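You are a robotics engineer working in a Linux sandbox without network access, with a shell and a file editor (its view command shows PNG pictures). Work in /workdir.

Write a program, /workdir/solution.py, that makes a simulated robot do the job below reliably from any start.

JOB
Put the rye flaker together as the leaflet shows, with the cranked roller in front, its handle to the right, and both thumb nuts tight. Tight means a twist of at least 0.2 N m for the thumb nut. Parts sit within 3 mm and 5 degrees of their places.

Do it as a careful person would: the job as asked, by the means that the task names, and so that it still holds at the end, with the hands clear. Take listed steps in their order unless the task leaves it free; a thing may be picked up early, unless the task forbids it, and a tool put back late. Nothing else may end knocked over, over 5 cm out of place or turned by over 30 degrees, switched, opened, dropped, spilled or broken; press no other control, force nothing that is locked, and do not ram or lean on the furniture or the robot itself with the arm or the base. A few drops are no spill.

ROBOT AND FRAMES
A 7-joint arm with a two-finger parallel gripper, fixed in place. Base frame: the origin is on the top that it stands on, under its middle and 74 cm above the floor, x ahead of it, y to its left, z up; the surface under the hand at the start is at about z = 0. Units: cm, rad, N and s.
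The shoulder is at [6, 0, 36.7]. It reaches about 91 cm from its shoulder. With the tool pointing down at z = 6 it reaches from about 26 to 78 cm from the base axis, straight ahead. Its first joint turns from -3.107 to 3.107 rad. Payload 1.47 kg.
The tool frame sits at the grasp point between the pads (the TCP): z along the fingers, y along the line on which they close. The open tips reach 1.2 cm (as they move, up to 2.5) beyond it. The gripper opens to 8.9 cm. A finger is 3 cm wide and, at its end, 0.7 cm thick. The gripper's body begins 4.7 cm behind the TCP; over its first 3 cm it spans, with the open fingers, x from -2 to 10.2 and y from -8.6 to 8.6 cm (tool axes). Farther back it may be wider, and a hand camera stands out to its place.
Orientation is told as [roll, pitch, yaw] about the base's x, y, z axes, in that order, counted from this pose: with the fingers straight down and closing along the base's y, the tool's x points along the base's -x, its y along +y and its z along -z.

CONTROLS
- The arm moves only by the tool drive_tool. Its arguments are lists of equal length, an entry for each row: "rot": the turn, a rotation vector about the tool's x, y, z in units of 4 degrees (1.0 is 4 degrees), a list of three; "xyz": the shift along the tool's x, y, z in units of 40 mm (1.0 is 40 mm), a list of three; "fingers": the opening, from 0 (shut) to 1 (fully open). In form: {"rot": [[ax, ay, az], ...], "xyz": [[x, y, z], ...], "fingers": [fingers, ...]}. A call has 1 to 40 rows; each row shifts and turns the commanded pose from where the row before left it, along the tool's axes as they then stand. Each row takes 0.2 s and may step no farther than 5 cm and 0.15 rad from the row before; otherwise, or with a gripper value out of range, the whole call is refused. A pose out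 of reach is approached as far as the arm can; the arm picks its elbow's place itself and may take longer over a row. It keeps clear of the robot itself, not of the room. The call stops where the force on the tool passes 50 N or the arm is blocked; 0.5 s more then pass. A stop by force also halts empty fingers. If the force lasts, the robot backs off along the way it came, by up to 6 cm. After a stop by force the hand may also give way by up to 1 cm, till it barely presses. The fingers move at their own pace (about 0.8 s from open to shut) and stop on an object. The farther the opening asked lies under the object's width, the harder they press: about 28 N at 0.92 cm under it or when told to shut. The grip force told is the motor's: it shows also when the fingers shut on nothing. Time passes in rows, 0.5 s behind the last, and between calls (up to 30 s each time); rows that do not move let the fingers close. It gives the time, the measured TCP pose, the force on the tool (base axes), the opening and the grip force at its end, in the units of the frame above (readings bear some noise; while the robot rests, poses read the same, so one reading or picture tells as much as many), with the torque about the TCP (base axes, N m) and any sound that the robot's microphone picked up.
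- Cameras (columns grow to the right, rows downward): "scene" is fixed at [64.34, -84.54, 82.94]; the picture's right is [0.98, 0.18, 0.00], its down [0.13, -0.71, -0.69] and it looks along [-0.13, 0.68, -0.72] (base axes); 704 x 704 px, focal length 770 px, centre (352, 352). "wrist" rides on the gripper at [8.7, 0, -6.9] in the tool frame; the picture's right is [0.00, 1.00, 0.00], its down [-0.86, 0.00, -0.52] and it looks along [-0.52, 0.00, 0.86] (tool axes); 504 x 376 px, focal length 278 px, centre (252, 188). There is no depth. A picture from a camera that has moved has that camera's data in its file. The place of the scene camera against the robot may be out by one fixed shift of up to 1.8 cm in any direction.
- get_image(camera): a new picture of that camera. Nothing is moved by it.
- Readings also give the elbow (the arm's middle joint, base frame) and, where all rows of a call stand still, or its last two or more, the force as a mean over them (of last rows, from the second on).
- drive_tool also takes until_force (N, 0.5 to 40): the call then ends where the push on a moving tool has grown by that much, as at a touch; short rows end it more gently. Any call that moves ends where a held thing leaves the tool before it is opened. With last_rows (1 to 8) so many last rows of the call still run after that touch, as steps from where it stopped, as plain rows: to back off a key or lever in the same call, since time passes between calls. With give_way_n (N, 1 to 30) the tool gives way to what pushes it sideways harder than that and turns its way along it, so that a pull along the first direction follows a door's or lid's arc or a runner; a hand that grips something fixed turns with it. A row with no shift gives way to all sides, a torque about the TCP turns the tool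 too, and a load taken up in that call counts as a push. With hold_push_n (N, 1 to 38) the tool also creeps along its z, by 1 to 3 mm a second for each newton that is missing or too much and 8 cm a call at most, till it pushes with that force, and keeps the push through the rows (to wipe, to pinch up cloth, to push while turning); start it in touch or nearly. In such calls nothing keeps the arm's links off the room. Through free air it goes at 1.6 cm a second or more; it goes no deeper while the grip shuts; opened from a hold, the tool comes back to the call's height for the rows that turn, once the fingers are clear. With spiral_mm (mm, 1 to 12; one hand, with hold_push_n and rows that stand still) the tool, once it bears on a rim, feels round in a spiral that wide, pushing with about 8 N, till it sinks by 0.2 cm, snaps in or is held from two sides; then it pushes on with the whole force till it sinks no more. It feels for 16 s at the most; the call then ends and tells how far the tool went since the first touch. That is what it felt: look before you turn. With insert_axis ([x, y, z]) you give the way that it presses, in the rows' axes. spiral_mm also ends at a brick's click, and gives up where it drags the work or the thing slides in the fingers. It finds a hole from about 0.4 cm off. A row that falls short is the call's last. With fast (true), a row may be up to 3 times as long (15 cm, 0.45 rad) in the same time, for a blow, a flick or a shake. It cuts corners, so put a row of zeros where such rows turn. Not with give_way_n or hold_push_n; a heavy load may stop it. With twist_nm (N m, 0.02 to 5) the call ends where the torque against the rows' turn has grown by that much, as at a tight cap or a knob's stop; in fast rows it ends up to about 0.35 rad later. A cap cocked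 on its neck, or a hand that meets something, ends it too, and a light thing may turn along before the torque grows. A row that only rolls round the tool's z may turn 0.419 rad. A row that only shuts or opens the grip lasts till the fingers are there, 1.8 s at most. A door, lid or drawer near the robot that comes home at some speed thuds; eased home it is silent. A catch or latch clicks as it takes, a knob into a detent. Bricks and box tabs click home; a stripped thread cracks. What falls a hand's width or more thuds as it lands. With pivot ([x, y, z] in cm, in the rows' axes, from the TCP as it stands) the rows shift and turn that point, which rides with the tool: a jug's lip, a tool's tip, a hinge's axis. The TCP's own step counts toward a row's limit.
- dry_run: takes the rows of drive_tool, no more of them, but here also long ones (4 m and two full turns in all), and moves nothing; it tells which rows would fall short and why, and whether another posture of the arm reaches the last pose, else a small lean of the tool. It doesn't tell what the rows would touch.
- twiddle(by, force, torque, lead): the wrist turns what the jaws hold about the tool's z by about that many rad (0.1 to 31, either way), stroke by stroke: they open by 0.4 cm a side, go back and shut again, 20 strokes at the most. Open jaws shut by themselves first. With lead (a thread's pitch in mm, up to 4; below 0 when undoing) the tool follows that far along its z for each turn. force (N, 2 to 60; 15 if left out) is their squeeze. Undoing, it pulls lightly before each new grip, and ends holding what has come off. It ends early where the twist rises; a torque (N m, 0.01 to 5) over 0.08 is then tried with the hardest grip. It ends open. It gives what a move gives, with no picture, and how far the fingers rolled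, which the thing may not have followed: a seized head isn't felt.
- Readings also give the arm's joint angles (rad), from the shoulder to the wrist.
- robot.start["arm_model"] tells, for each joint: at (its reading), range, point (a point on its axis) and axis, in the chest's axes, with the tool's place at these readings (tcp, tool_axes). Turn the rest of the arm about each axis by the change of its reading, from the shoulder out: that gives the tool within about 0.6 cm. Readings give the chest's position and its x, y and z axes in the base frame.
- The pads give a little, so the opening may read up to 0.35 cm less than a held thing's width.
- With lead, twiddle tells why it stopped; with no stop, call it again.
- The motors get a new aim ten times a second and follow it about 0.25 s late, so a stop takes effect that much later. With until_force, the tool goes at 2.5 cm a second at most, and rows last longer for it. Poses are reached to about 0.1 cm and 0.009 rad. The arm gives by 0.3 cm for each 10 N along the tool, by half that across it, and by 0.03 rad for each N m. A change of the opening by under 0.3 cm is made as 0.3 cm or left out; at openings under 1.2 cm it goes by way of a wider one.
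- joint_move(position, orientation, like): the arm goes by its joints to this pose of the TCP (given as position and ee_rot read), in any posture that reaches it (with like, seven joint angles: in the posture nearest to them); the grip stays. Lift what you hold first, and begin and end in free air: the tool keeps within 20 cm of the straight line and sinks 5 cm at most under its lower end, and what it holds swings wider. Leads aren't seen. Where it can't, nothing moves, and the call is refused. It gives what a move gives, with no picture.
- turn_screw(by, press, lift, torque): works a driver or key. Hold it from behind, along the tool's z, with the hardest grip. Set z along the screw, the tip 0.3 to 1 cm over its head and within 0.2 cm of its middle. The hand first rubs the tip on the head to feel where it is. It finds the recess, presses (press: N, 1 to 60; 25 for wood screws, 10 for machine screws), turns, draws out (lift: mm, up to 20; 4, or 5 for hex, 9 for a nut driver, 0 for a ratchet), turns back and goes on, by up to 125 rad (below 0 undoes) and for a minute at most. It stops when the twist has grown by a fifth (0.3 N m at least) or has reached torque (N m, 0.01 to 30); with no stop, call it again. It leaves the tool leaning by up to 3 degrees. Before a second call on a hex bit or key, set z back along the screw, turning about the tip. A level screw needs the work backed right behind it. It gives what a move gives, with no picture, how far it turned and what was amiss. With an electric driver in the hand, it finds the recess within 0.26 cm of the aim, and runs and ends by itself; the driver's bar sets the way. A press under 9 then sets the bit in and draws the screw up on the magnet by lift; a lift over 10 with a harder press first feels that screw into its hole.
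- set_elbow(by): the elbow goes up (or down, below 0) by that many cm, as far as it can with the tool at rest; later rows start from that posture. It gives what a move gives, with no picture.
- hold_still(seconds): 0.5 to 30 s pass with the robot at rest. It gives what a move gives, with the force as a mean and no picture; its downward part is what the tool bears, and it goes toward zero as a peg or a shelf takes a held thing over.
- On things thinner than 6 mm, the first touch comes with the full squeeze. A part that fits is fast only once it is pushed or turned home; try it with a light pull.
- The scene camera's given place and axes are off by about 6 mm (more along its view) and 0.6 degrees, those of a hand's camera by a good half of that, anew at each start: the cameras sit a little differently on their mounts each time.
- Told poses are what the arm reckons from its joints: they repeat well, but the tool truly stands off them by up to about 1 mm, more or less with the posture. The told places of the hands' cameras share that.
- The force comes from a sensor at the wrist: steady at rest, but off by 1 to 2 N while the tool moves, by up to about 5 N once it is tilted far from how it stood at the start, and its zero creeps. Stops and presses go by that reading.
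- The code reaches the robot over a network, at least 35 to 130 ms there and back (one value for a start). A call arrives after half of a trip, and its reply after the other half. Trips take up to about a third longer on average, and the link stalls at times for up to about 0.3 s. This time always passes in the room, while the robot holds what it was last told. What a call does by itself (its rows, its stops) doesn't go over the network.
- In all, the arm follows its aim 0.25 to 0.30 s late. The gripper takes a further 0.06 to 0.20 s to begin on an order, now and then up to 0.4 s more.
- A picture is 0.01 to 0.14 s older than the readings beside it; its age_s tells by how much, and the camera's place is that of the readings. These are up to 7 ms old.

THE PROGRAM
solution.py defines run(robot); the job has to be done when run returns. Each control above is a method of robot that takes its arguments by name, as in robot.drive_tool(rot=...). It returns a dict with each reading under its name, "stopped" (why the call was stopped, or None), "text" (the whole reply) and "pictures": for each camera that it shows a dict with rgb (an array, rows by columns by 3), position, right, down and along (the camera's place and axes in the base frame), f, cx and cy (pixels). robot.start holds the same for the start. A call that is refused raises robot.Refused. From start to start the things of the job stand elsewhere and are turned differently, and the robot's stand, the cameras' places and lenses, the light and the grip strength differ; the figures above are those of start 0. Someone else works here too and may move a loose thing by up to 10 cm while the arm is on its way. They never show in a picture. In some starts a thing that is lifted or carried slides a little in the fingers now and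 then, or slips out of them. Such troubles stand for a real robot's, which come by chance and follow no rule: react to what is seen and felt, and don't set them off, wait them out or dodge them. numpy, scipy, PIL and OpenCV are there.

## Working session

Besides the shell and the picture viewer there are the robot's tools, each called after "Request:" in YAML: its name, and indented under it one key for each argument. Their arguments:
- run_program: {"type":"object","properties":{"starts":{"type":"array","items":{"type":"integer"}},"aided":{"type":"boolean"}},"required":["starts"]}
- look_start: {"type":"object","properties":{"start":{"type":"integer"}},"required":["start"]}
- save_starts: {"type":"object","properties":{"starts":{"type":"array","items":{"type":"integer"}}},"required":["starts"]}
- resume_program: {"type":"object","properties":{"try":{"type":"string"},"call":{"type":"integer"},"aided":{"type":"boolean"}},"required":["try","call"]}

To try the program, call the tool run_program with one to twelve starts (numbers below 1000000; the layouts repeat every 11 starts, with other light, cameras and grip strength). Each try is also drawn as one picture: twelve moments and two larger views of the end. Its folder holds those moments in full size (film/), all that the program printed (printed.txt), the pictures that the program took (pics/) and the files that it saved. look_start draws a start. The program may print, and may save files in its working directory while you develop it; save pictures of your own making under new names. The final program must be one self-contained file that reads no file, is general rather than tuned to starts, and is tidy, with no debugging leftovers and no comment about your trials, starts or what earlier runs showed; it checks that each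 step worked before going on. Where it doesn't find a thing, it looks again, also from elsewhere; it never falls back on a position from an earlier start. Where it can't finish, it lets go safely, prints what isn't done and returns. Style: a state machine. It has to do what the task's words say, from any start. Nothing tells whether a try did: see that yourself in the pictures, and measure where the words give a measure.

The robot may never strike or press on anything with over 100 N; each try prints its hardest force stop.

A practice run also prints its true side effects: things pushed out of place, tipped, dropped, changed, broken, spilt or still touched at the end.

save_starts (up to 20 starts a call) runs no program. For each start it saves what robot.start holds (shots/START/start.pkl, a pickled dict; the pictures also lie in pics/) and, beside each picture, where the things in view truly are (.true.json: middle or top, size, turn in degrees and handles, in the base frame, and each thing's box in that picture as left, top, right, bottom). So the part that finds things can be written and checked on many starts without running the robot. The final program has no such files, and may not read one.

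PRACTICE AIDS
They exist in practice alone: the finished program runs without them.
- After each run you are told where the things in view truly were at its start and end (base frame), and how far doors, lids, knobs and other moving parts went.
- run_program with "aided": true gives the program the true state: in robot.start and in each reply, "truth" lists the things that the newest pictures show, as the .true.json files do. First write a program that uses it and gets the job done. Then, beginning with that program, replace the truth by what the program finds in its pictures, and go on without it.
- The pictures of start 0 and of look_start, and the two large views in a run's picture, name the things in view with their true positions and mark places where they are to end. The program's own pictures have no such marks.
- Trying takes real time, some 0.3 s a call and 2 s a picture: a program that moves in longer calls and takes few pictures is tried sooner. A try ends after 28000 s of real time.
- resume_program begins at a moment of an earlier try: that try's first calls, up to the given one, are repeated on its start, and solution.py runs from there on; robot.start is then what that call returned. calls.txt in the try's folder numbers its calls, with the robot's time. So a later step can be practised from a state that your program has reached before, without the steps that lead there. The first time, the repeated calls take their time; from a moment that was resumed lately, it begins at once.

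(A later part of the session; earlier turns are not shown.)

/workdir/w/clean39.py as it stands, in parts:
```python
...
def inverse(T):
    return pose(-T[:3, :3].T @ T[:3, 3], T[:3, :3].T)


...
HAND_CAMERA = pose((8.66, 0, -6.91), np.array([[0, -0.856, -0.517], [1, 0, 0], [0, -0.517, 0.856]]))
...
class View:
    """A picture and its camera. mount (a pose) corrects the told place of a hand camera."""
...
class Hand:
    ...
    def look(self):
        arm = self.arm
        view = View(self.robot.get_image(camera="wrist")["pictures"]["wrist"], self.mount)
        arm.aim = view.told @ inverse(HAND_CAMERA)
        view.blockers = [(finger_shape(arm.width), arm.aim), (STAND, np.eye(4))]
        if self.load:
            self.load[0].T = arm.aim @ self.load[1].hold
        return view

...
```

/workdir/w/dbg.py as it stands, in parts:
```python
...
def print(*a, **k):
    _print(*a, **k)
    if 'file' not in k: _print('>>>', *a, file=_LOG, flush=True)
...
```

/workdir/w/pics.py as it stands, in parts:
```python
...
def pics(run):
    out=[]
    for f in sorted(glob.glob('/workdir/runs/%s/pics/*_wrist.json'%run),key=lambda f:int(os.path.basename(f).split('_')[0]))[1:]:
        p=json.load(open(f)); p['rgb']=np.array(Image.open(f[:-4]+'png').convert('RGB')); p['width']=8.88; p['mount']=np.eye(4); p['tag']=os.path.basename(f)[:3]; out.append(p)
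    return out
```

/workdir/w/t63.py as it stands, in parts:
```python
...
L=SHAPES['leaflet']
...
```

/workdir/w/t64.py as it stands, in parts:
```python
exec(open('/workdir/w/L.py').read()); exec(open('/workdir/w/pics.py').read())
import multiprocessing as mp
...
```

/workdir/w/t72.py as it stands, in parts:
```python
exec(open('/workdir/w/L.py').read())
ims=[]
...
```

```bash
cd /workdir && cat src/c_parts.py | sed -n 95,279p
```

```text
    "plain roller": roller_shape(False),
    "keeper": Shape([box(0.8, 3.55, (0, 2.5))] + tongues(2.5), step=0.15),
    "panel": Shape([box(3.95, 0.2, (0, 5.6))], step=0.15),
    "plate": plate_shape(),
    "nut": Shape([rod((0, 0, 0.4), (0, 0, 1.6), 1.3), rod((0, 0, 0), (0, 0, 0.4), 0.75)],
                 [((0, 0, z), UP, 0.36) for z in (0, 1.6)], step=0.1),
    "hopper": hopper_shape(),
    "rest": rest_shape(),
    "holder": holder_shape(),
    "leaflet": leaflet_shape(),
}

COLOURS = {"frame": "wood", "rest": "wood", "holder": "wood", "leaflet": "pale", "catcher": "pale",
           "bearing": "bronze", "cranked roller": "pale", "plain roller": "pale", "keeper": "black",
           "panel": "green", "plate": "pale", "nut": "bronze", "hopper": "copper"}

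# A spot of another colour that tells which way round a thing is.
MARKS = {"catcher": ("blue", (0, -7.0, 1.8)), "cranked roller": ("red", (9.4, 0, -5.85))}

# In how many turns about its z a thing looks the same.
TURNS = dict.fromkeys(SHAPES, 2) | {"frame": 1, "leaflet": 1, "catcher": 1, "cranked roller": 1, "nut": 12}

# What a carrier holds at the start, and its slots.
CARRIED = {"rest": (("cranked roller", "plain roller"), [(0, s * 3.85, 7.8) for s in SIDES]),
           "holder": (("panel", "panel"), [(0, s * 2.75, 0.5) for s in SIDES])}
CARRIER = {kind: carrier for carrier, (kinds, _) in CARRIED.items() for kind in kinds}

# The other ways in which a part may come to lie: turned about its x or y by so many degrees, and
# how many times it has to be taken and turned from there till it is upright.
TIPPED = {"catcher": [(0, -90, 1), (1, 90, 2), (1, -90, 2), (1, 180, 2)],
          "bearing": [(1, 90, 1), (1, 180, 2)], "keeper": [(1, 90, 1)], "panel": [(0, 90, 1)],
          "cranked roller": [(0, 78.7, 1), (0, -78.7, 1)], "nut": [(1, 38, 1), (1, 90, 1), (1, 180, 2)],
          "hopper": [(1, 75.6, 1), (0, 64.4, 1), (0, 180, 2)]}


def resting(kind, turn):
    """The pose of a thing that rests on the table with this turn, its middle over the origin."""
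    x, y, _ = placed(turn, SHAPES[kind].middle)
    return shifted(turn, (-x, -y, -placed(turn, SHAPES[kind].corners)[:, 2].min()))


def ranked_lies(kind):
    return [(turns, resting(kind, spin(axis, np.radians(angle))))
            for axis, angle, turns in [(0, 0, 0)] + TIPPED.get(kind, [])]


def lies(kind):
    """The ways in which a thing can lie on the bare table."""
    return [lie for _, lie in ranked_lies(kind)[kind in ("cranked roller", "panel"):]]


def better_lies(kind, T):
    """The lies that are nearer to upright than the pose T is, and after them the one that it has."""
    if CARRIER.get(kind) == "rest":
        return [resting(kind, roll_of(kind, T))]
    ranked = ranked_lies(kind)
    ranked += [(turns, lie @ spin(2, PI)) for turns, lie in ranked if TURNS[kind] > 1 and abs(lie[2, 2]) < 0.9]
    rank, own = max(ranked, key=lambda way: way[1][2, :3] @ T[2, :3])
    return [lie for turns, lie in ranked if turns < rank] + [own]


def roll_of(kind, T):
    """How far a roller is turned about its axle: it is gripped and seated with its crank as it is."""
    return spin(0, np.arctan2(T[2, 1], T[2, 2]) * (CARRIER.get(kind) == "rest"))


def right_way_up(kind, T):
    """Of the poses in which a thing looks as at T, the most upright."""
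    if kind == "plain roller":
        return T @ inverse(roll_of(kind, T))
    if kind in ("keeper", "panel") and T[2, 2] < 0:
        return T @ pose(2 * SHAPES[kind].middle) @ spin(0, PI)
    return T


# The leaflet's steps in their order: a part, its seat in the frame's axes, and how high over
# the seat it first meets its guides.
Step = collections.namedtuple("Step", "kind seat entry")
STEPS = ([Step("catcher", (0, 0, FLOOR), 1.2)]
         + [Step("bearing", (s * 4.4, 0, SILL), 5.6) for s in SIDES]
         + [Step("cranked roller", (0, -2.05, 8.5), 1.4), Step("plain roller", (0, 2.05, 8.5), 1.4)]
         + [Step("keeper", (s * 4.4, 0, 9.0), 2.6) for s in SIDES]
         + [Step("panel", (0, s * 5.0, SILL), 5.6) for s in SIDES]
         + [Step("plate", (0, 0, POST_TOP), 2.2)]
         + [Step("nut", (*(s * STUD), PLATE_TOP), 1.4) for s in SIDES]
         + [Step("hopper", (0, 0, PLATE_TOP), 1.4)])

# Ways to pinch a part, in its own axes: the line on which the fingers close, the point between the
# pads, the width there, the lowest height for the tips on the upright part, how far the tips reach
# past the point, and how much less this way is liked.
Pinch = collections.namedtuple("Pinch", "closing point width low past cost", defaults=(1.2, 0.0))
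ALONG_X, ALONG_Y, ALONG_Z = np.eye(3)
DRUM_ENDS = Pinch(ALONG_X, (0, 0, 0), 3.0, -9, past=-1.0, cost=0.3)
DRUM = Pinch(ALONG_Y, (0, 0, 0), 4.0, -1.4, past=1.4)
PINCHES = {
    "catcher": [Pinch(ALONG_X, (0, y, 1.7), 5.6, 0.7, cost=0.1 * abs(y + 2)) for y in (-3.8, -2, 0, 2, 3.8)]
    + [Pinch(ALONG_Y, (x, y, 2.4), width, 1.2, past=0.9, cost=2)
       for x in (-0.5, 0, 0.5) for y, width in ((5.4, 0.2), (-6.4, 2.2))]
    + [Pinch(ALONG_X, (s * 2.7, y, 2.2), 0.2, 1.0, cost=2) for s in SIDES for y in (-2, 0, 2)]
    + [Pinch(ALONG_Z, (s * 2.3, y, 1.7), 3.4, 0, cost=1) for s in SIDES for y in (-3.5, -1.5, 0.5)],
    "bearing": [Pinch(ALONG_X, (0, y, 1.5), 1.6, 0.8, cost=abs(y)) for y in (0, -1.5, 1.5)]
    + [Pinch(ALONG_Y, (0, 0, 1.5), 7.9, 0.4, cost=2), Pinch(ALONG_Z, (0, 0, 1.5), 3.0, 0, cost=1)],
    "cranked roller": [DRUM, DRUM_ENDS],
    "plain roller": [DRUM, DRUM_ENDS],
    "keeper": [Pinch(ALONG_X, (0, y, 1.25), 1.6, 0.7, cost=abs(y)) for y in (0, -1.5, 1.5)]
    + [Pinch(ALONG_Y, (0, 0, 1.25), 7.9, 0.3, cost=2)]
    + [Pinch(ALONG_Z, (0, y, 1.25), 2.5, 0, cost=1 + 0.3 * abs(y)) for y in (0, -2, 2)],
    "panel": [Pinch(ALONG_Y, (x, 0, 4.9), 0.4, 4.05, cost=abs(x)) for x in (0, -1.5, 1.5)]
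    + [Pinch(ALONG_X, (0, 0, 3.6), 7.9, 2.6, cost=2)]
    + [Pinch(ALONG_Z, (x, 0, 2.8), 5.6, 0, cost=1 + 0.3 * abs(x)) for x in (0, -2, 2)],
    "plate": [Pinch(ALONG_X, (0, 0, 1.5), 3.9, 1.0), Pinch(ALONG_Y, (0, 0, 1.5), 5.3, 1.0, cost=0.1)],
    "nut": [Pinch(placed(spin(2, k * PI / 6), ALONG_X), (0, 0, 1.0), 2.6, 0.35) for k in range(6)],
    "hopper": [Pinch(ALONG_X, (0, y, 5.9), 5.54, 4.7, cost=0.5 * abs(y)) for y in (0, -2, 2)]
    + [Pinch(ALONG_Y, (0, s * 4.52, 6.3), 0.1, 5.3, cost=2) for s in SIDES]
    + [Pinch(ALONG_Y, (x, s * 4.52, 6.5), 0.1, 5.3, past=0.0, cost=3) for s in SIDES for x in (-1.2, -0.7, 0.7, 1.2)]
    + [Pinch(ALONG_X, (s * 2.72, y, 6.3), 0.1, 5.3, cost=2) for s in SIDES for y in (-2, 0, 2)]
    + [Pinch(ALONG_Y, (0, 0, 0.1), 4.4, 0, cost=3), Pinch(ALONG_X, (0, 0, 0.1), 3.0, 0, cost=3)],
}


@functools.lru_cache(maxsize=None)
def odd_pinches(kind):
    """The usual pinches, and others all over a part wherever two of its faces lie opposite."""
    shape, found = SHAPES[kind], list(PINCHES[kind])
    for normal in np.unique(np.round(shape.planes[:, :3], 4), axis=0):
        near, far = (eye + shape.crossing(eye, shape.filling)[:, None] * (shape.filling - eye)
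                     for eye in (1000 * normal, -1000 * normal))
        square = np.minimum(shape.distance(near + 0.1 * normal), shape.distance(far - 0.1 * normal)) > 0.097
        found += [Pinch(normal, (a + b) / 2, (a - b) @ normal, 0) for a, b in zip(near[square], far[square])]
    return [pinch for pinch in found if pinch.width < 8]


# ---------------------------------------------------------------- the robot's own shapes

FULL_OPEN = 8.88
FINGERS_DOWN = pose(turn=np.diag([-1.0, 1.0, -1.0]))
HAND_CAMERA = pose((8.66, 0, -6.91), np.array([[0, -0.856, -0.517], [1, 0, 0], [0, -0.517, 0.856]]))
STAND = Shape([box((-14.0, 13.7), (-13.0, 22.0), (6.5, 10.0)), rod((0, 0, 0), (0, 0, 6.5), 11.2),
               rod((6, 0, 10), (6, 0, 42), 6.5)], step=0.8)


def tip_reach(width):
    """How far the finger tips stand beyond the TCP at this opening."""
    return np.sqrt(5.5 ** 2 - (width / 2 - 0.85) ** 2) - 3.0


def slab(half_x, outline):
    return loft([(-half_x, y, z) for y, z in outline], [(half_x, y, z) for y, z in outline])


def body_shape():
    """The hand without its fingers, with the camera on its bracket."""
    camera = [(7.3, -7.9), (9.6, -6.6), (10.9, -8.7), (8.7, -10.1)]
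    bracket = [(3.3, -12.3), (3.3, -11.0), (8.0, -8.3), (8.5, -9.5)]
    solids = [loft(oblong(span(2.4), span(5.0), -4.7), oblong(span(3.8), span(5.0), -15.0)),
              box((-5.6, -2.9), 1.5, (-12.0, -8.3))]
    for half_y, outline in ((1.3, camera), (0.6, bracket)):
        solids.append(loft([(x, -half_y, z) for x, z in outline], [(x, half_y, z) for x, z in outline]))
    return Shape(solids, step=0.8)


BODY = body_shape()


@functools.lru_cache(maxsize=None)
def fingers_at(width):
    h, e = width / 2, tip_reach(width)
    knuckle = [(h + 0.5, e - 4.2), (h + 1.7, e - 4.1), (h + 5.1, e - 6.6), (h + 4.3, e - 8.8), (h + 0.5, e - 5.2)]
    link = [(h + 0.5, e - 4.2), (h + 1.6, e - 5.0), (2.6, -6.8), (1.4, -6.4)]
    solids = []
    for s in SIDES:
        solids += [box(1.55, (s * h, s * (h + 0.75)), (e - 4.2, e)),
                   box(0.95, (s * (h + 0.75), s * (h + 1.4)), (e - 4.2, e - 1.0)),
                   slab(1.3, [(s * y, z) for y, z in knuckle]),
                   slab(1.4, [(s * y, z) for y, z in link])]
    return Shape(solids, step=0.45)


def finger_shape(width):
    return fingers_at(round(float(np.clip(width, 0.1, FULL_OPEN)), 1))


def tool_pose(at, yaw, pitch=0.0, roll=0.0):
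    """Fingers down, turned by yaw; a pitch above 0 swings them toward the side of the camera."""
    return pose(at) @ spin(2, yaw) @ spin(0, roll) @ spin(1, pitch) @ FINGERS_DOWN
```

```bash
cd /workdir && cat src/[a-z]_*.py | cmp - solution.py && echo "clean build" && python3 - <<'E'
import ast,re,collections
src=open('solution.py').read(); tree=ast.parse(src)
words=collections.Counter(re.findall(r'[A-Za-z_]\w*',src))
names={n.name for n in ast.walk(tree) if isinstance(n,(ast.FunctionDef,ast.ClassDef))}
names|={t.id for n in tree.body if isinstance(n,ast.Assign) for x in n.targets for t in ast.walk(x) if isinstance(t,ast.Name)}
names|={a.asname or a.name for n in tree.body if isinstance(n,(ast.Import,ast.ImportFrom)) for a in n.names}
print('unused:',[n for n in names if words[n]<2 and not n.startswith('__')])
E
cp solution.py w/clean39.py; md5sum solution.py
```

```text
clean build
unused: []
bdeb54ebb26d5e71de6ff5d06a87abb4  solution.py
```

Request:
run_program:
  starts: [66,67,68,69,70,71,72,73,74,75,76]
  aided: false

```text
start 66: the program ran to its end; ended at 1057 s after 516 calls; force stops 0; side effects: none; picture: runs/039_start66/film.png
truly, at the start (base frame, cm): flaker frame middle [47.2, -15.1, 6.9], turned -49.0 degrees; enamel catcher middle [20.9, -5.9, 1.7], turned -131.0 degrees; bronze bearing middle [38.3, -6.5, 1.5], turned 151.0 degrees; black keeper middle [36.5, 22.7, 1.3], turned -60.0 degrees; green panel middle [43.8, 0.8, 3.3], turned -43.0 degrees; bronze bearing middle [55.8, 4.8, 1.5], turned 35.0 degrees; black keeper middle [46.9, 12.9, 1.3], turned -124.0 degrees; green panel middle [47.6, 4.9, 3.3], turned -43.0 degrees; cranked roller middle [70.9, -22.4, 5.4], turned -43.0 degrees; plain roller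 middle [74.0, -14.8, 7.8], turned -43.0 degrees; top plate middle [61.9, -39.0, 1.1], turned 44.0 degrees; copper hopper middle [76.5, -44.4, 3.6], turned -41.0 degrees; thumb nut middle [50.2, -29.3, 0.8], turned -90.0 degrees; thumb nut middle [60.1, -24.7, 0.8], turned -52.0 degrees; panel holder middle [45.7, 2.8, 1.1], turned -43.0 degrees; roller rest middle [71.3, -17.6, 4.0], turned -43.0 degrees
truly, at the end (base frame, cm): flaker frame middle [47.2, -15.1, 6.9], turned -49.0 degrees; enamel catcher middle [48.1, -14.2, 3.1], turned -49.0 degrees; bronze bearing middle [51.8, -16.9, 7.5], turned -49.0 degrees; black keeper middle [51.8, -16.9, 10.3], turned 131.0 degrees; cranked roller middle [49.4, -17.3, 6.1], turned -49.0 degrees; plain roller middle [50.5, -12.3, 8.5], turned 131.0 degrees; top plate middle [49.0, -13.6, 12.7], turned -49.0 degrees; copper hopper middle [48.9, -13.6, 16.0], turned 131.0 degrees; thumb nut middle [42.1, -13.6, 13.2], turned -163.0 degrees; thumb nut middle [55.7, -13.6, 13.2], turned -102.0 degrees; panel holder middle [45.7, 2.8, 1.1], turned -43.0 degrees; roller rest middle [71.3, -17.6, 4.0], turned -43.0 degrees; leaflet middle [71.3, 7.7, 13.3], turned -45.0 degrees
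the flaker is together

start 67: the program ran to its end; ended at 1329 s after 703 calls; force stops 0; side effects: none; picture: runs/039_start67/film.png
truly, at the start (base frame, cm): flaker frame middle [46.4, -15.0, 6.9], turned 87.0 degrees; enamel catcher middle [81.6, -23.9, 1.7], turned 49.0 degrees; bronze bearing middle [64.4, -5.8, 1.5], turned -8.0 degrees; black keeper middle [52.9, -37.6, 1.3], turned -85.0 degrees; green panel middle [59.4, -25.5, 3.3], turned -180.0 degrees; bronze bearing middle [74.1, -7.5, 1.5], turned 2.0 degrees; black keeper middle [49.6, -1.4, 1.3], turned 121.0 degrees; green panel middle [59.5, -31.0, 3.3], turned -180.0 degrees; cranked roller middle [19.8, -27.6, 5.4], turned 173.0 degrees; plain roller middle [21.8, -35.6, 7.8], turned 173.0 degrees; top plate middle [23.7, -5.8, 1.1], turned -55.0 degrees; copper hopper middle [1.8, -25.0, 3.6], turned -24.0 degrees; thumb nut middle [40.6, -31.0, 0.8], turned 97.0 degrees; thumb nut middle [31.0, -17.6, 0.8], turned -21.0 degrees; roller rest middle [22.3, -31.8, 4.0], turned 173.0 degrees; leaflet middle [42.1, -51.2, 13.3], turned 180.0 degrees
truly, at the end (base frame, cm): flaker frame middle [46.4, -15.0, 6.9], turned 87.0 degrees; enamel catcher middle [45.2, -14.9, 3.1], turned 87.0 degrees; black keeper middle [44.4, -10.5, 10.3], turned -93.0 degrees; green panel middle [49.1, -15.1, 8.8], turned 87.0 degrees; bronze bearing middle [44.4, -10.4, 7.5], turned -93.0 degrees; cranked roller middle [46.4, -11.9, 6.1], turned 87.0 degrees; plain roller middle [42.2, -14.8, 8.5], turned -93.0 degrees; top plate middle [44.2, -14.9, 12.7], turned -93.0 degrees; copper hopper middle [44.1, -14.9, 16.0], turned -93.0 degrees; thumb nut middle [49.0, -19.7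, 13.2], turned 173.0 degrees; thumb nut middle [39.3, -10.1, 13.2], turned 77.0 degrees; panel holder middle [59.5, -28.3, 1.1], turned -180.0 degrees; roller rest middle [22.3, -31.8, 4.0], turned 172.0 degrees; leaflet middle [42.1, -51.2, 13.3], turned 180.0 degrees
trouble: the catcher stops 2.5 cm short of its place
trouble: the bearing has left the fingers
trouble: the bearing has left the fingers
the flaker is together

start 68: the program ran to its end; ended at 957 s after 498 calls; force stops 0; side effects: none; picture: runs/039_start68/film.png
truly, at the start (base frame, cm): flaker frame middle [57.7, -0.8, 6.9], turned 152.0 degrees; enamel catcher middle [45.9, 11.7, 1.7], turned 145.0 degrees; bronze bearing middle [34.3, 25.3, 1.5], turned 140.0 degrees; black keeper middle [57.1, 34.6, 1.3], turned -134.0 degrees; green panel middle [68.3, 13.8, 3.3], turned -133.0 degrees; bronze bearing middle [48.1, 26.9, 1.5], turned -97.0 degrees; black keeper middle [56.7, 47.6, 1.3], turned 97.0 degrees; green panel middle [72.4, 10.1, 3.3], turned -133.0 degrees; cranked roller middle [37.9, -17.0, 5.4], turned -116.0 degrees; plain roller middle [46.1, -17.7, 7.8], turned -116.0 degrees; top plate middle [23.5, -1.3, 1.1], turned -20.0 degrees; copper hopper middle [24.2, -29.1, 3.6], turned -66.0 degrees; thumb nut middle [31.8, 7.7, 0.8], turned -101.0 degrees; thumb nut middle [38.2, -3.6, 0.8], turned -164.0 degrees; roller rest middle [42.6, -16.0, 4.0], turned -116.0 degrees; leaflet middle [68.8, -17.9, 13.3], turned -135.0 degrees
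truly, at the end (base frame, cm): flaker frame middle [57.7, -0.8, 6.9], turned 152.0 degrees; enamel catcher middle [57.1, -1.8, 3.1], turned 152.0 degrees; bronze bearing middle [52.8, -0.6, 7.5], turned 152.0 degrees; green panel middle [59.1, 1.7, 8.8], turned 152.0 degrees; black keeper middle [52.7, -0.7, 10.3], turned 152.0 degrees; cranked roller middle [55.0, 0.5, 6.1], turned 152.0 degrees; plain roller middle [55.7, -4.5, 8.5], turned -29.0 degrees; top plate middle [56.7, -2.8, 12.7], turned -28.0 degrees; copper hopper middle [56.7, -2.8, 16.0], turned -28.0 degrees; thumb nut middle [63.0, -0.4, 13.2], turned 41.0 degrees; thumb nut middle [50.3, -5.1, 13.2], turned -67.0 degrees; leaflet middle [68.8, -17.9, 13.3], turned -135.0 degrees; panel holder middle [70.4, 12.0, 1.1], turned -133.0 degrees; roller rest middle [42.6, -15.9, 4.0], turned -116.0 degrees
trouble: the nut is no longer before the fingers
the flaker is together

start 69: the program ran to its end; ended at 1188 s after 615 calls; force stops 0; side effects: none; picture: runs/039_start69/film.png
truly, at the start (base frame, cm): flaker frame middle [37.1, 32.2, 6.9], turned -106.0 degrees; enamel catcher middle [47.4, 64.5, 1.7], turned -14.0 degrees; bronze bearing middle [43.2, 17.4, 1.5], turned 72.0 degrees; black keeper middle [37.5, 71.9, 1.3], turned -21.0 degrees; green panel middle [24.4, 47.8, 3.3], turned -95.0 degrees; bronze bearing middle [18.6, 34.4, 1.5], turned 12.0 degrees; black keeper middle [18.8, 63.3, 1.3], turned 142.0 degrees; green panel middle [29.9, 47.2, 3.3], turned -95.0 degrees; cranked roller middle [37.9, 1.9, 5.4], turned -96.0 degrees; plain roller middle [45.8, 4.0, 7.8], turned -96.0 degrees; top plate middle [23.5, 4.8, 1.1], turned -16.0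 degrees; copper hopper middle [25.0, -10.9, 3.6], turned -97.0 degrees; thumb nut middle [9.3, 31.0, 0.8], turned 142.0 degrees; thumb nut middle [28.2, 19.5, 0.8], turned 123.0 degrees; leaflet middle [60.9, 30.0, 13.3], turned -90.0 degrees; roller rest middle [42.0, 4.4, 4.0], turned -96.0 degrees
truly, at the end (base frame, cm): flaker frame middle [37.1, 32.2, 6.9], turned -106.0 degrees; enamel catcher middle [38.3, 31.8, 3.1], turned -106.0 degrees; bronze bearing middle [40.6, 35.7, 7.5], turned 73.0 degrees; green panel middle [34.5, 33.0, 8.8], turned -106.0 degrees; black keeper middle [40.6, 35.8, 10.3], turned -106.0 degrees; cranked roller middle [36.5, 29.2, 6.1], turned -107.0 degrees; plain roller middle [41.3, 31.0, 8.5], turned -106.0 degrees; top plate middle [39.3, 31.6, 12.7], turned 74.0 degrees; copper hopper middle [39.3, 31.5, 16.0], turned 74.0 degrees; thumb nut middle [35.7, 37.3, 13.2], turned -51.0 degrees; leaflet middle [60.9, 30.0, 13.3], turned -90.0 degrees; panel holder middle [27.1, 47.5, 1.1], turned -95.0 degrees; roller rest middle [41.9, 4.4, 4.0], turned -97.0 degrees
trouble: the bearing has left the fingers
trouble: the bearing has left the fingers
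trouble: the plate is no longer before the fingers
trouble: the nut has left the fingers
the flaker is together

start 70: the program ran to its end; ended at 1050 s after 504 calls; force stops 0; side effects: none; picture: runs/039_start70/film.png
truly, at the start (base frame, cm): flaker frame middle [55.2, 2.5, 6.9], turned 49.0 degrees; enamel catcher middle [80.1, 26.3, 1.7], turned -92.0 degrees; bronze bearing middle [47.7, 30.2, 1.5], turned -154.0 degrees; black keeper middle [41.8, 25.4, 1.3], turned -161.0 degrees; green panel middle [68.9, 12.7, 3.3], turned -153.0 degrees; bronze bearing middle [58.4, 24.3, 1.5], turned 76.0 degrees; black keeper middle [73.6, 39.8, 1.3], turned -129.0 degrees; green panel middle [71.4, 7.8, 3.3], turned -153.0 degrees; cranked roller middle [39.2, -15.2, 5.4], turned -135.0 degrees; plain roller middle [46.7, -18.5, 7.8], turned -135.0 degrees; top plate middle [25.4, 10.9, 1.1], turned 124.0 degrees; copper hopper middle [20.7, -17.5, 3.6], turned -134.0 degrees; thumb nut middle [43.4, 12.1, 0.8], turned -109.0 degrees; thumb nut middle [40.4, 8.1, 0.8], turned 162.0 degrees; roller rest middle [44.0, -15.8, 4.0], turned -135.0 degrees; leaflet middle [71.1, -14.3, 13.3], turned -133.0 degrees
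truly, at the end (base frame, cm): flaker frame middle [55.3, 2.5, 6.9], turned 48.0 degrees; enamel catcher middle [54.4, 3.3, 3.1], turned 49.0 degrees; bronze bearing middle [56.5, 7.3, 7.5], turned 49.0 degrees; black keeper middle [56.5, 7.3, 10.3], turned -132.0 degrees; green panel middle [49.8, 7.4, 8.8], turned 49.0 degrees; cranked roller middle [57.1, 5.0, 6.1], turned 48.0 degrees; plain roller middle [52.0, 5.4, 8.5], turned -131.0 degrees; top plate middle [53.6, 4.1, 12.7], turned 48.0 degrees; copper hopper middle [53.6, 4.1, 16.0], turned -131.0 degrees; thumb nut middle [52.7, 10.8, 13.2], turned -179.0 degrees; panel holder middle [70.1, 10.2, 1.1], turned -153.0 degrees; leaflet middle [71.1, -14.3, 13.3], turned -133.0 degrees; roller rest middle [43.9, -15.7, 4.0], turned -136.0 degrees
trouble: the keeper is no longer before the fingers
the flaker is together

start 71: the program ran to its end; ended at 1001 s after 519 calls; force stops 0; side effects: none; picture: runs/039_start71/film.png
truly, at the start (base frame, cm): flaker frame middle [34.9, -40.6, 6.9], turned 97.0 degrees; enamel catcher middle [65.9, -51.8, 1.7], turned 65.0 degrees; bronze bearing middle [66.7, -22.0, 1.5], turned -123.0 degrees; black keeper middle [59.9, -27.8, 1.3], turned 90.0 degrees; green panel middle [52.7, -35.9, 3.3], turned -179.0 degrees; bronze bearing middle [72.9, -31.6, 1.5], turned -6.0 degrees; black keeper middle [42.4, -9.3, 1.3], turned 65.0 degrees; green panel middle [52.9, -41.4, 3.3], turned -179.0 degrees; cranked roller middle [10.5, -37.2, 5.4], turned 179.0 degrees; plain roller middle [13.4, -44.9, 7.8], turned 179.0 degrees; top plate middle [9.7, -23.8, 1.1], turned -105.0 degrees; copper hopper middle [0.0, -46.0, 3.6], turned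 -81.0 degrees; thumb nut middle [29.6, -26.9, 0.8], turned -2.0 degrees; thumb nut middle [34.5, -28.7, 0.8], turned 173.0 degrees; roller rest middle [13.4, -41.0, 4.0], turned 179.0 degrees; leaflet middle [34.4, -60.2, 13.3], turned -178.0 degrees
truly, at the end (base frame, cm): flaker frame middle [34.9, -40.6, 6.9], turned 97.0 degrees; enamel catcher middle [33.7, -40.7, 3.1], turned 97.0 degrees; black keeper middle [32.1, -36.5, 10.3], turned 97.0 degrees; green panel middle [37.6, -40.2, 8.8], turned 97.0 degrees; bronze bearing middle [32.1, -36.5, 7.5], turned -83.0 degrees; cranked roller middle [34.4, -37.6, 6.1], turned 96.0 degrees; plain roller middle [30.7, -41.1, 8.5], turned -83.0 degrees; top plate middle [32.6, -40.9, 12.7], turned -83.0 degrees; copper hopper middle [32.6, -40.9, 16.0], turned -84.0 degrees; thumb nut middle [27.0, -36.9, 13.2], turned 88.0 degrees; thumb nut middle [38.2, -44.7, 13.2], turned -112.0 degrees; leaflet middle [34.4, -60.2, 13.3], turned -178.0 degrees; panel holder middle [52.8, -38.5, 1.1], turned -178.0 degrees; roller rest middle [13.4, -41.0, 4.0], turned 179.0 degrees
the flaker is together

start 72: the program ran to its end; ended at 1207 s after 618 calls; force stops 0; side effects: none; picture: runs/039_start72/film.png
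truly, at the start (base frame, cm): flaker frame middle [38.0, -32.8, 6.9], turned -175.0 degrees; enamel catcher middle [70.1, -37.6, 1.7], turned 58.0 degrees; bronze bearing middle [33.1, -16.2, 1.5], turned -1.0 degrees; black keeper middle [32.0, -7.0, 1.3], turned 139.0 degrees; green panel middle [52.5, -32.6, 3.3], turned 180.0 degrees; bronze bearing middle [72.4, -25.7, 1.5], turned -123.0 degrees; black keeper middle [33.2, -47.5, 1.3], turned 114.0 degrees; green panel middle [52.5, -38.1, 3.3], turned 180.0 degrees; cranked roller middle [10.2, -35.6, 5.4], turned -170.0 degrees; plain roller middle [14.5, -42.7, 7.8], turned -170.0 degrees; top plate middle [14.1, -19.4, 1.1], turned 33.0 degrees; copper hopper middle [-3.8, -35.6, 3.6], turned -178.0 degrees; thumb nut middle [28.1, -19.0, 0.8], turned 79.0 degrees; thumb nut middle [24.8, -31.6, 0.8], turned -77.0 degrees; roller rest middle [13.8, -38.9, 4.0], turned -170.0 degrees
truly, at the end (base frame, cm): flaker frame middle [38.0, -32.8, 6.9], turned -175.0 degrees; enamel catcher middle [38.1, -34.0, 3.1], turned -175.0 degrees; bronze bearing middle [42.6, -34.7, 7.5], turned -175.0 degrees; green panel middle [37.7, -30.1, 8.8], turned -175.0 degrees; black keeper middle [42.6, -34.7, 10.3], turned -175.0 degrees; cranked roller middle [34.9, -33.3, 6.1], turned -175.0 degrees; plain roller middle [38.4, -37.1, 8.5], turned 5.0 degrees; top plate middle [38.2, -35.1, 12.7], turned -175.0 degrees; copper hopper middle [38.2, -35.1, 16.0], turned 5.0 degrees; thumb nut middle [42.2, -29.6, 13.2], turned 72.0 degrees; panel holder middle [52.5, -35.3, 1.1], turned 180.0 degrees; leaflet middle [38.7, -61.1, 13.3], turned -180.0 degrees; roller rest middle [13.8, -38.8, 4.0], turned -170.0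 degrees
trouble: the keeper has left the fingers
trouble: a straight move fell short
trouble: a straight move fell short
trouble: no free way
trouble: no free way
trouble: no free way
trouble: no free way
the flaker is together

start 73: the program ran to its end; ended at 1176 s after 610 calls; force stops 0; side effects: none; picture: runs/039_start73/film.png
truly, at the start (base frame, cm): flaker frame middle [54.6, -29.5, 6.9], turned 178.0 degrees; enamel catcher middle [76.0, -28.8, 1.7], turned 100.0 degrees; bronze bearing middle [38.6, -35.7, 1.5], turned -168.0 degrees; black keeper middle [46.7, -44.8, 1.3], turned -65.0 degrees; green panel middle [70.9, -36.3, 3.3], turned 176.0 degrees; bronze bearing middle [67.4, -16.8, 1.5], turned -99.0 degrees; black keeper middle [76.4, -10.6, 1.3], turned -117.0 degrees; green panel middle [70.6, -41.8, 3.3], turned 176.0 degrees; cranked roller middle [23.6, -37.5, 5.4], turned -180.0 degrees; plain roller middle [26.7, -45.2, 7.8], turned -180.0 degrees; top plate middle [25.6, -25.7, 1.1], turned -74.0 degrees; copper hopper middle [5.7, -41.8, 3.6], turned -66.0 degrees; thumb nut middle [45.8, -15.9, 0.8], turned 180.0 degrees; thumb nut middle [44.4, -30.4, 0.8], turned -50.0 degrees; roller rest middle [26.6, -41.3, 4.0], turned -180.0 degrees
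truly, at the end (base frame, cm): flaker frame middle [54.6, -29.5, 6.9], turned 178.0 degrees; enamel catcher middle [54.6, -30.7, 3.1], turned 178.0 degrees; black keeper middle [59.0, -31.8, 10.3], turned -1.0 degrees; green panel middle [54.7, -26.7, 8.8], turned 178.0 degrees; bronze bearing middle [59.0, -31.9, 7.5], turned -2.0 degrees; cranked roller middle [51.6, -29.6, 6.1], turned 178.0 degrees; plain roller middle [54.5, -33.8, 8.5], turned 179.0 degrees; top plate middle [54.6, -31.7, 12.7], turned -2.0 degrees; copper hopper middle [54.6, -31.7, 16.0], turned -1.0 degrees; thumb nut middle [59.2, -26.7, 13.2], turned -16.0 degrees; panel holder middle [70.8, -38.9, 1.1], turned 177.0 degrees; leaflet middle [50.3, -59.5, 13.3], turned 179.0 degrees; roller rest middle [26.6, -41.1, 4.0], turned -179.0 degrees
trouble: the keeper does not sit in its seat
trouble: the panel has left the fingers
trouble: the plate has left the fingers
the flaker is together

start 74: the program ran to its end; ended at 1113 s after 540 calls; force stops 0; side effects: none; picture: runs/039_start74/film.png
truly, at the start (base frame, cm): flaker frame middle [42.3, -33.3, 6.9], turned -165.0 degrees; enamel catcher middle [75.0, -45.5, 1.7], turned 161.0 degrees; bronze bearing middle [50.7, -12.0, 1.5], turned -128.0 degrees; black keeper middle [67.0, -30.2, 1.3], turned 125.0 degrees; green panel middle [60.4, -37.7, 3.3], turned -169.0 degrees; bronze bearing middle [61.6, -22.8, 1.5], turned -59.0 degrees; black keeper middle [56.0, -1.6, 1.3], turned 78.0 degrees; green panel middle [61.4, -43.1, 3.3], turned -169.0 degrees; cranked roller middle [15.2, -36.7, 5.4], turned -164.0 degrees; plain roller middle [20.2, -43.3, 7.8], turned -164.0 degrees; top plate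 middle [16.4, -17.3, 1.1], turned -108.0 degrees; copper hopper middle [-2.3, -36.4, 3.6], turned -50.0 degrees; thumb nut middle [24.5, -28.5, 0.8], turned 173.0 degrees; thumb nut middle [30.0, -37.9, 0.8], turned -158.0 degrees; panel holder middle [60.9, -40.4, 1.1], turned -169.0 degrees
truly, at the end (base frame, cm): flaker frame middle [42.3, -33.3, 6.9], turned -165.0 degrees; enamel catcher middle [42.5, -34.5, 3.1], turned -165.0 degrees; bronze bearing middle [47.1, -34.4, 7.5], turned 14.0 degrees; black keeper middle [38.6, -36.6, 10.3], turned -166.0 degrees; green panel middle [41.5, -30.7, 8.8], turned 14.0 degrees; bronze bearing middle [38.5, -36.6, 7.5], turned 15.0 degrees; black keeper middle [47.1, -34.4, 10.3], turned -166.0 degrees; cranked roller middle [39.3, -34.2, 6.1], turned -166.0 degrees; plain roller middle [43.3, -37.5, 8.5], turned -166.0 degrees; top plate middle [42.8, -35.6, 12.7], turned 14.0 degrees; copper hopper middle [42.9, -35.5, 16.0], turned 14.0 degrees; thumb nut middle [39.7, -41.6, 13.2], turned -31.0 degrees; thumb nut middle [45.9, -29.4, 13.2], turned 12.0 degrees; leaflet middle [37.9, -59.5, 13.3], turned 178.0 degrees; panel holder middle [60.9, -40.4, 1.1], turned -169.0 degrees; roller rest middle [19.1, -39.4, 4.0], turned -164.0 degrees
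trouble: the catcher has left the fingers
the flaker is together

start 75: the program ran to its end; ended at 994 s after 477 calls; force stops 0; side effects: none; picture: runs/039_start75/film.png
truly, at the start (base frame, cm): flaker frame middle [37.6, -21.7, 6.9], turned -51.0 degrees; enamel catcher middle [38.2, 18.5, 1.7], turned -133.0 degrees; bronze bearing middle [29.1, -7.9, 1.5], turned 27.0 degrees; black keeper middle [22.3, 10.6, 1.3], turned 50.0 degrees; green panel middle [48.0, 4.9, 3.3], turned -22.0 degrees; bronze bearing middle [51.6, 22.8, 1.5], turned 13.0 degrees; black keeper middle [41.9, -4.5, 1.3], turned -155.0 degrees; green panel middle [50.1, 10.0, 3.3], turned -22.0 degrees; cranked roller middle [73.1, -21.3, 5.4], turned -57.0 degrees; plain roller middle [77.9, -14.6, 7.8], turned -57.0 degrees; top plate middle [56.5, -43.1, 1.1], turned 132.0 degrees; copper hopper middle [73.1, -47.3, 3.6], turned -15.0 degrees; thumb nut middle [61.7, -33.6, 0.8], turned 161.0 degrees; thumb nut middle [50.0, -26.7, 0.8], turned -28.0 degrees; panel holder middle [49.0, 7.5, 1.1], turned -22.0 degrees; leaflet middle [82.8, 1.9, 13.3], turned -46.0 degrees
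truly, at the end (base frame, cm): flaker frame middle [37.6, -21.7, 6.9], turned -51.0 degrees; enamel catcher middle [38.5, -20.9, 3.1], turned -51.0 degrees; bronze bearing middle [42.1, -23.7, 7.5], turned -51.0 degrees; black keeper middle [42.1, -23.6, 10.3], turned -50.0 degrees; green panel middle [35.4, -23.4, 8.8], turned 129.0 degrees; cranked roller middle [39.6, -23.9, 6.1], turned -50.0 degrees; plain roller middle [40.9, -19.1, 8.5], turned -50.0 degrees; top plate middle [39.3, -20.3, 12.7], turned -51.0 degrees; copper hopper middle [39.3, -20.3, 16.0], turned 129.0 degrees; thumb nut middle [46.1, -20.5, 13.2], turned 120.0 degrees; thumb nut middle [32.5, -20.0, 13.2], turned -102.0 degrees; panel holder middle [49.0, 7.5, 1.1], turned -22.0 degrees; roller rest middle [74.6, -16.7, 4.0], turned -57.0 degrees
the flaker is together

start 76: the program ran to its end; ended at 1245 s after 620 calls; force stops 0; side effects: none; picture: runs/039_start76/film.png
truly, at the start (base frame, cm): flaker frame middle [44.6, 5.8, 6.9], turned -118.0 degrees; enamel catcher middle [77.0, 31.1, 1.7], turned 106.0 degrees; bronze bearing middle [65.3, 32.1, 1.5], turned 138.0 degrees; black keeper middle [53.6, 28.5, 1.3], turned -59.0 degrees; green panel middle [55.0, 18.9, 3.3], turned -133.0 degrees; bronze bearing middle [45.6, 30.4, 1.5], turned 84.0 degrees; black keeper middle [37.9, 41.9, 1.3], turned -6.0 degrees; green panel middle [59.1, 15.1, 3.3], turned -133.0 degrees; cranked roller middle [20.0, -6.4, 5.4], turned -158.0 degrees; plain roller middle [25.6, -12.4, 7.8], turned -158.0 degrees; top plate middle [32.2, 24.2, 1.1], turned 171.0 degrees; copper hopper middle [12.6, -28.3, 3.6], turned 121.0 degrees; thumb nut middle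 [26.9, 10.3, 0.8], turned -169.0 degrees; thumb nut middle [34.1, -2.8, 0.8], turned -95.0 degrees; leaflet middle [60.7, -11.2, 13.3], turned -135.0 degrees; roller rest middle [24.2, -8.8, 4.0], turned -158.0 degrees
truly, at the end (base frame, cm): flaker frame middle [44.6, 5.8, 6.9], turned -118.0 degrees; enamel catcher middle [45.7, 5.2, 3.1], turned -119.0 degrees; green panel middle [42.2, 7.1, 8.8], turned 61.0 degrees; bronze bearing middle [48.7, 8.6, 7.5], turned -119.0 degrees; black keeper middle [48.7, 8.7, 10.3], turned -119.0 degrees; cranked roller middle [43.4, 3.1, 6.1], turned -119.0 degrees; plain roller middle [48.4, 3.9, 8.5], turned 61.0 degrees; top plate middle [46.6, 4.8, 12.7], turned -118.0 degrees; copper hopper middle [46.6, 4.8, 16.0], turned -119.0 degrees; thumb nut middle [44.2, 11.2, 13.2], turned 139.0 degrees; leaflet middle [60.7, -11.2, 13.3], turned -135.0 degrees; panel holder middle [57.1, 17.0, 1.1], turned -134.0 degrees; roller rest middle [24.2, -8.8, 4.0], turned -158.0 degrees
trouble: the catcher has left the fingers
trouble: the catcher has left the fingers
the flaker is together
```

View /workdir/runs/039_start72/film.png

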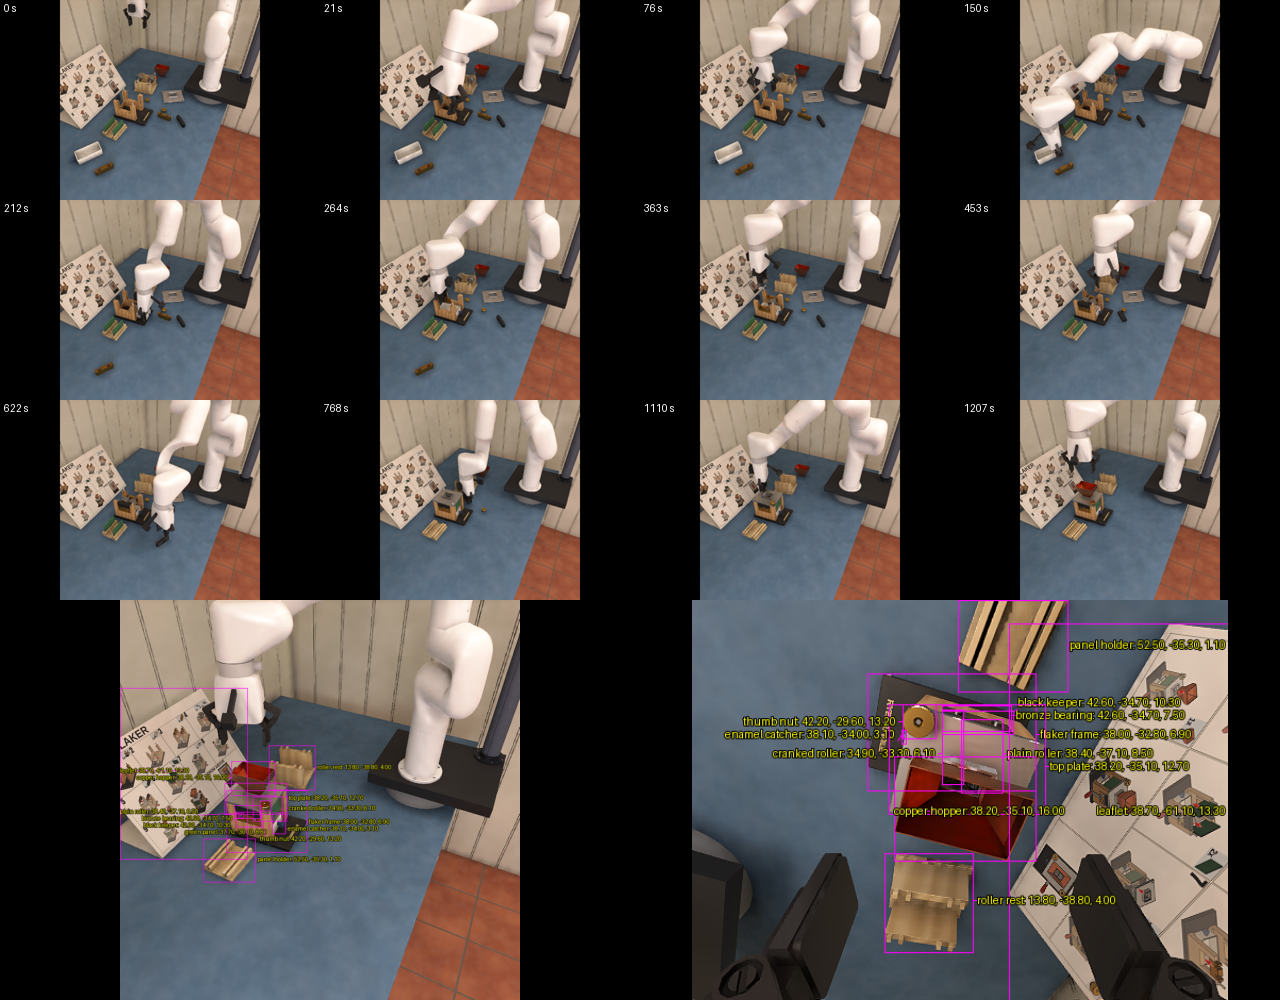

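View /workdir/runs/039_start74/film.png

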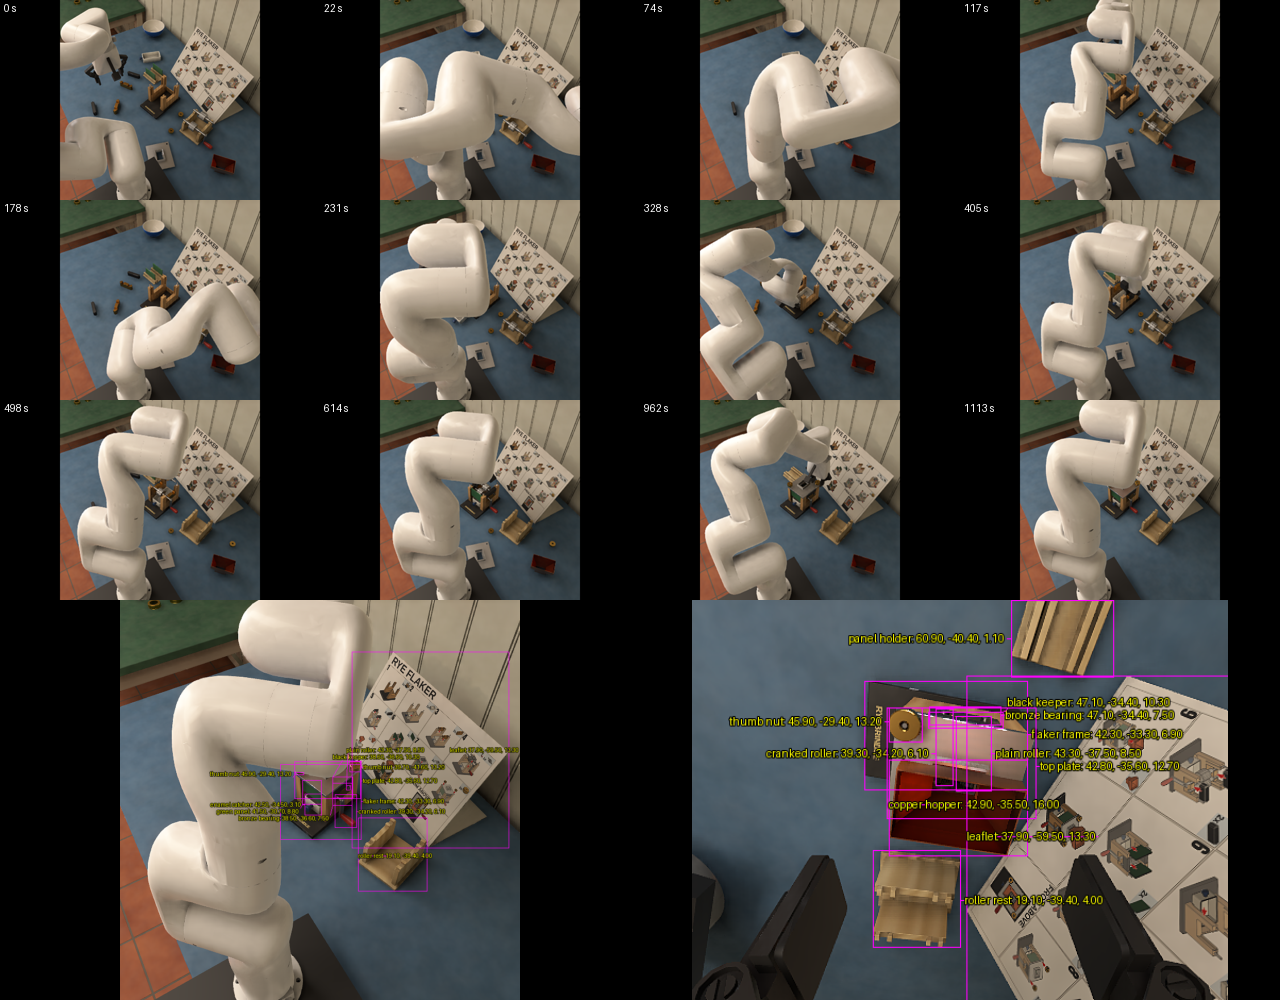

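```bash
cd /workdir; ls runs/039_start72 | head -20; ls runs/039_start72/pics | head -4; cat w/pics.py; head -3 runs/039_start72/calls.txt; cat runs/039_start72/printed.txt
```

```text
calls.txt
film
film.png
pics
printed.txt
solution.py
000_scene.json
000_scene.png
000_wrist.json
000_wrist.png
from PIL import Image
def pics(run):
    out=[]
    for f in sorted(glob.glob('/workdir/runs/%s/pics/*_wrist.json'%run),key=lambda f:int(os.path.basename(f).split('_')[0]))[1:]:
        p=json.load(open(f)); p['rgb']=np.array(Image.open(f[:-4]+'png').convert('RGB')); p['width']=8.88; p['mount']=np.eye(4); p['tag']=os.path.basename(f)[:3]; out.append(p)
    return out
1 1.0 s drive_tool
2 1.8 s drive_tool
3 4.3 s joint_move
trouble: the keeper has left the fingers
trouble: a straight move fell short
trouble: a straight move fell short
trouble: no free way
trouble: no free way
trouble: no free way
trouble: no free way
the flaker is together
```

```bash
cd /workdir && cat > w/t73.py <<'E'
exec(open('/workdir/w/L.py').read()); exec(open('/workdir/w/pics.py').read())
run,a,b=sys.argv[1],float(sys.argv[2]),float(sys.argv[3])
calls=[l.split() for l in open('/workdir/runs/%s/calls.txt'%run)]
times=[(int(c[0]),float(c[1])) for c in calls if c[3]=='get_image']
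P=pics(run); ims=[]
for p,(n,t) in zip(P,times):
    if a<=t<=b:
        v=View(p); T=v.told@inverse(HAND_CAMERA)
        print(p['tag'],'call',n,t,T[:3,3],'tilt %d'%np.degrees(np.arccos(min(1,-T[2,2]))))
        im=cv2.resize(p['rgb'][...,::-1],None,fx=.66,fy=.66); cv2.putText(im,'%s %ds'%(p['tag'],t),(5,20),0,.6,(0,255,255),2); ims.append(im)
while len(ims)%4: ims.append(ims[0]*0)
cv2.imwrite(sys.argv[4],np.vstack([np.hstack(ims[i:i+4]) for i in range(0,len(ims),4)]))
E
python3 w/t73.py 039_start74 105 215 w/a.png; echo; python3 w/t73.py 039_start72 425 600 w/b.png
```

```text
068 call 55 113.2 [ 60.94 -42.42  21.72] tilt 5
072 call 58 117.0 [ 63.03 -39.59  21.71] tilt 5
077 call 62 151.4 [ 72.71 -39.06  10.23] tilt 29
080 call 65 154.1 [ 74.18 -39.44   7.6 ] tilt 30
085 call 69 158.9 [ 75.97 -40.05   4.09] tilt 30
094 call 76 178.0 [  8.13 -52.13   9.07] tilt 30
105 call 86 198.6 [  5.72 -53.46   9.83] tilt 0
108 call 89 201.4 [  5.81 -53.41   6.87] tilt 0
113 call 93 206.2 [  5.8  -53.43   2.81] tilt 0

289 call 256 428.7 [32.03 -6.94  3.22] tilt 0
297 call 264 442.0 [ 39.11 -28.67  26.33] tilt 5
300 call 267 445.6 [ 33.02 -29.01  26.28] tilt 5
303 call 270 451.0 [ 38.56 -22.58  26.37] tilt 5
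307 call 273 456.7 [ 33.   -20.02  21.43] tilt 5
310 call 276 460.7 [ 34.85 -17.02  21.42] tilt 5
314 call 280 475.4 [ 32.75 -17.7    9.69] tilt 0
318 call 283 478.0 [ 32.87 -17.78   6.55] tilt 0
322 call 287 482.6 [ 32.86 -17.8    2.66] tilt 0
328 call 293 489.9 [ 40.97 -10.04   7.65] tilt 0
340 call 304 508.1 [36.35 -8.21  7.81] tilt 37
347 call 311 520.5 [ 45.04 -11.62   7.83] tilt 38
362 call 325 542.8 [36.6  -7.91  8.47] tilt 37
386 call 344 571.5 [36.03 -8.08  7.82] tilt 37
392 call 350 584.0 [ 45.18 -11.7    7.85] tilt 38
395 call 353 587.3 [ 43.71 -11.08   5.43] tilt 38
400 call 357 591.9 [ 41.55 -10.24   2.37] tilt 37
```

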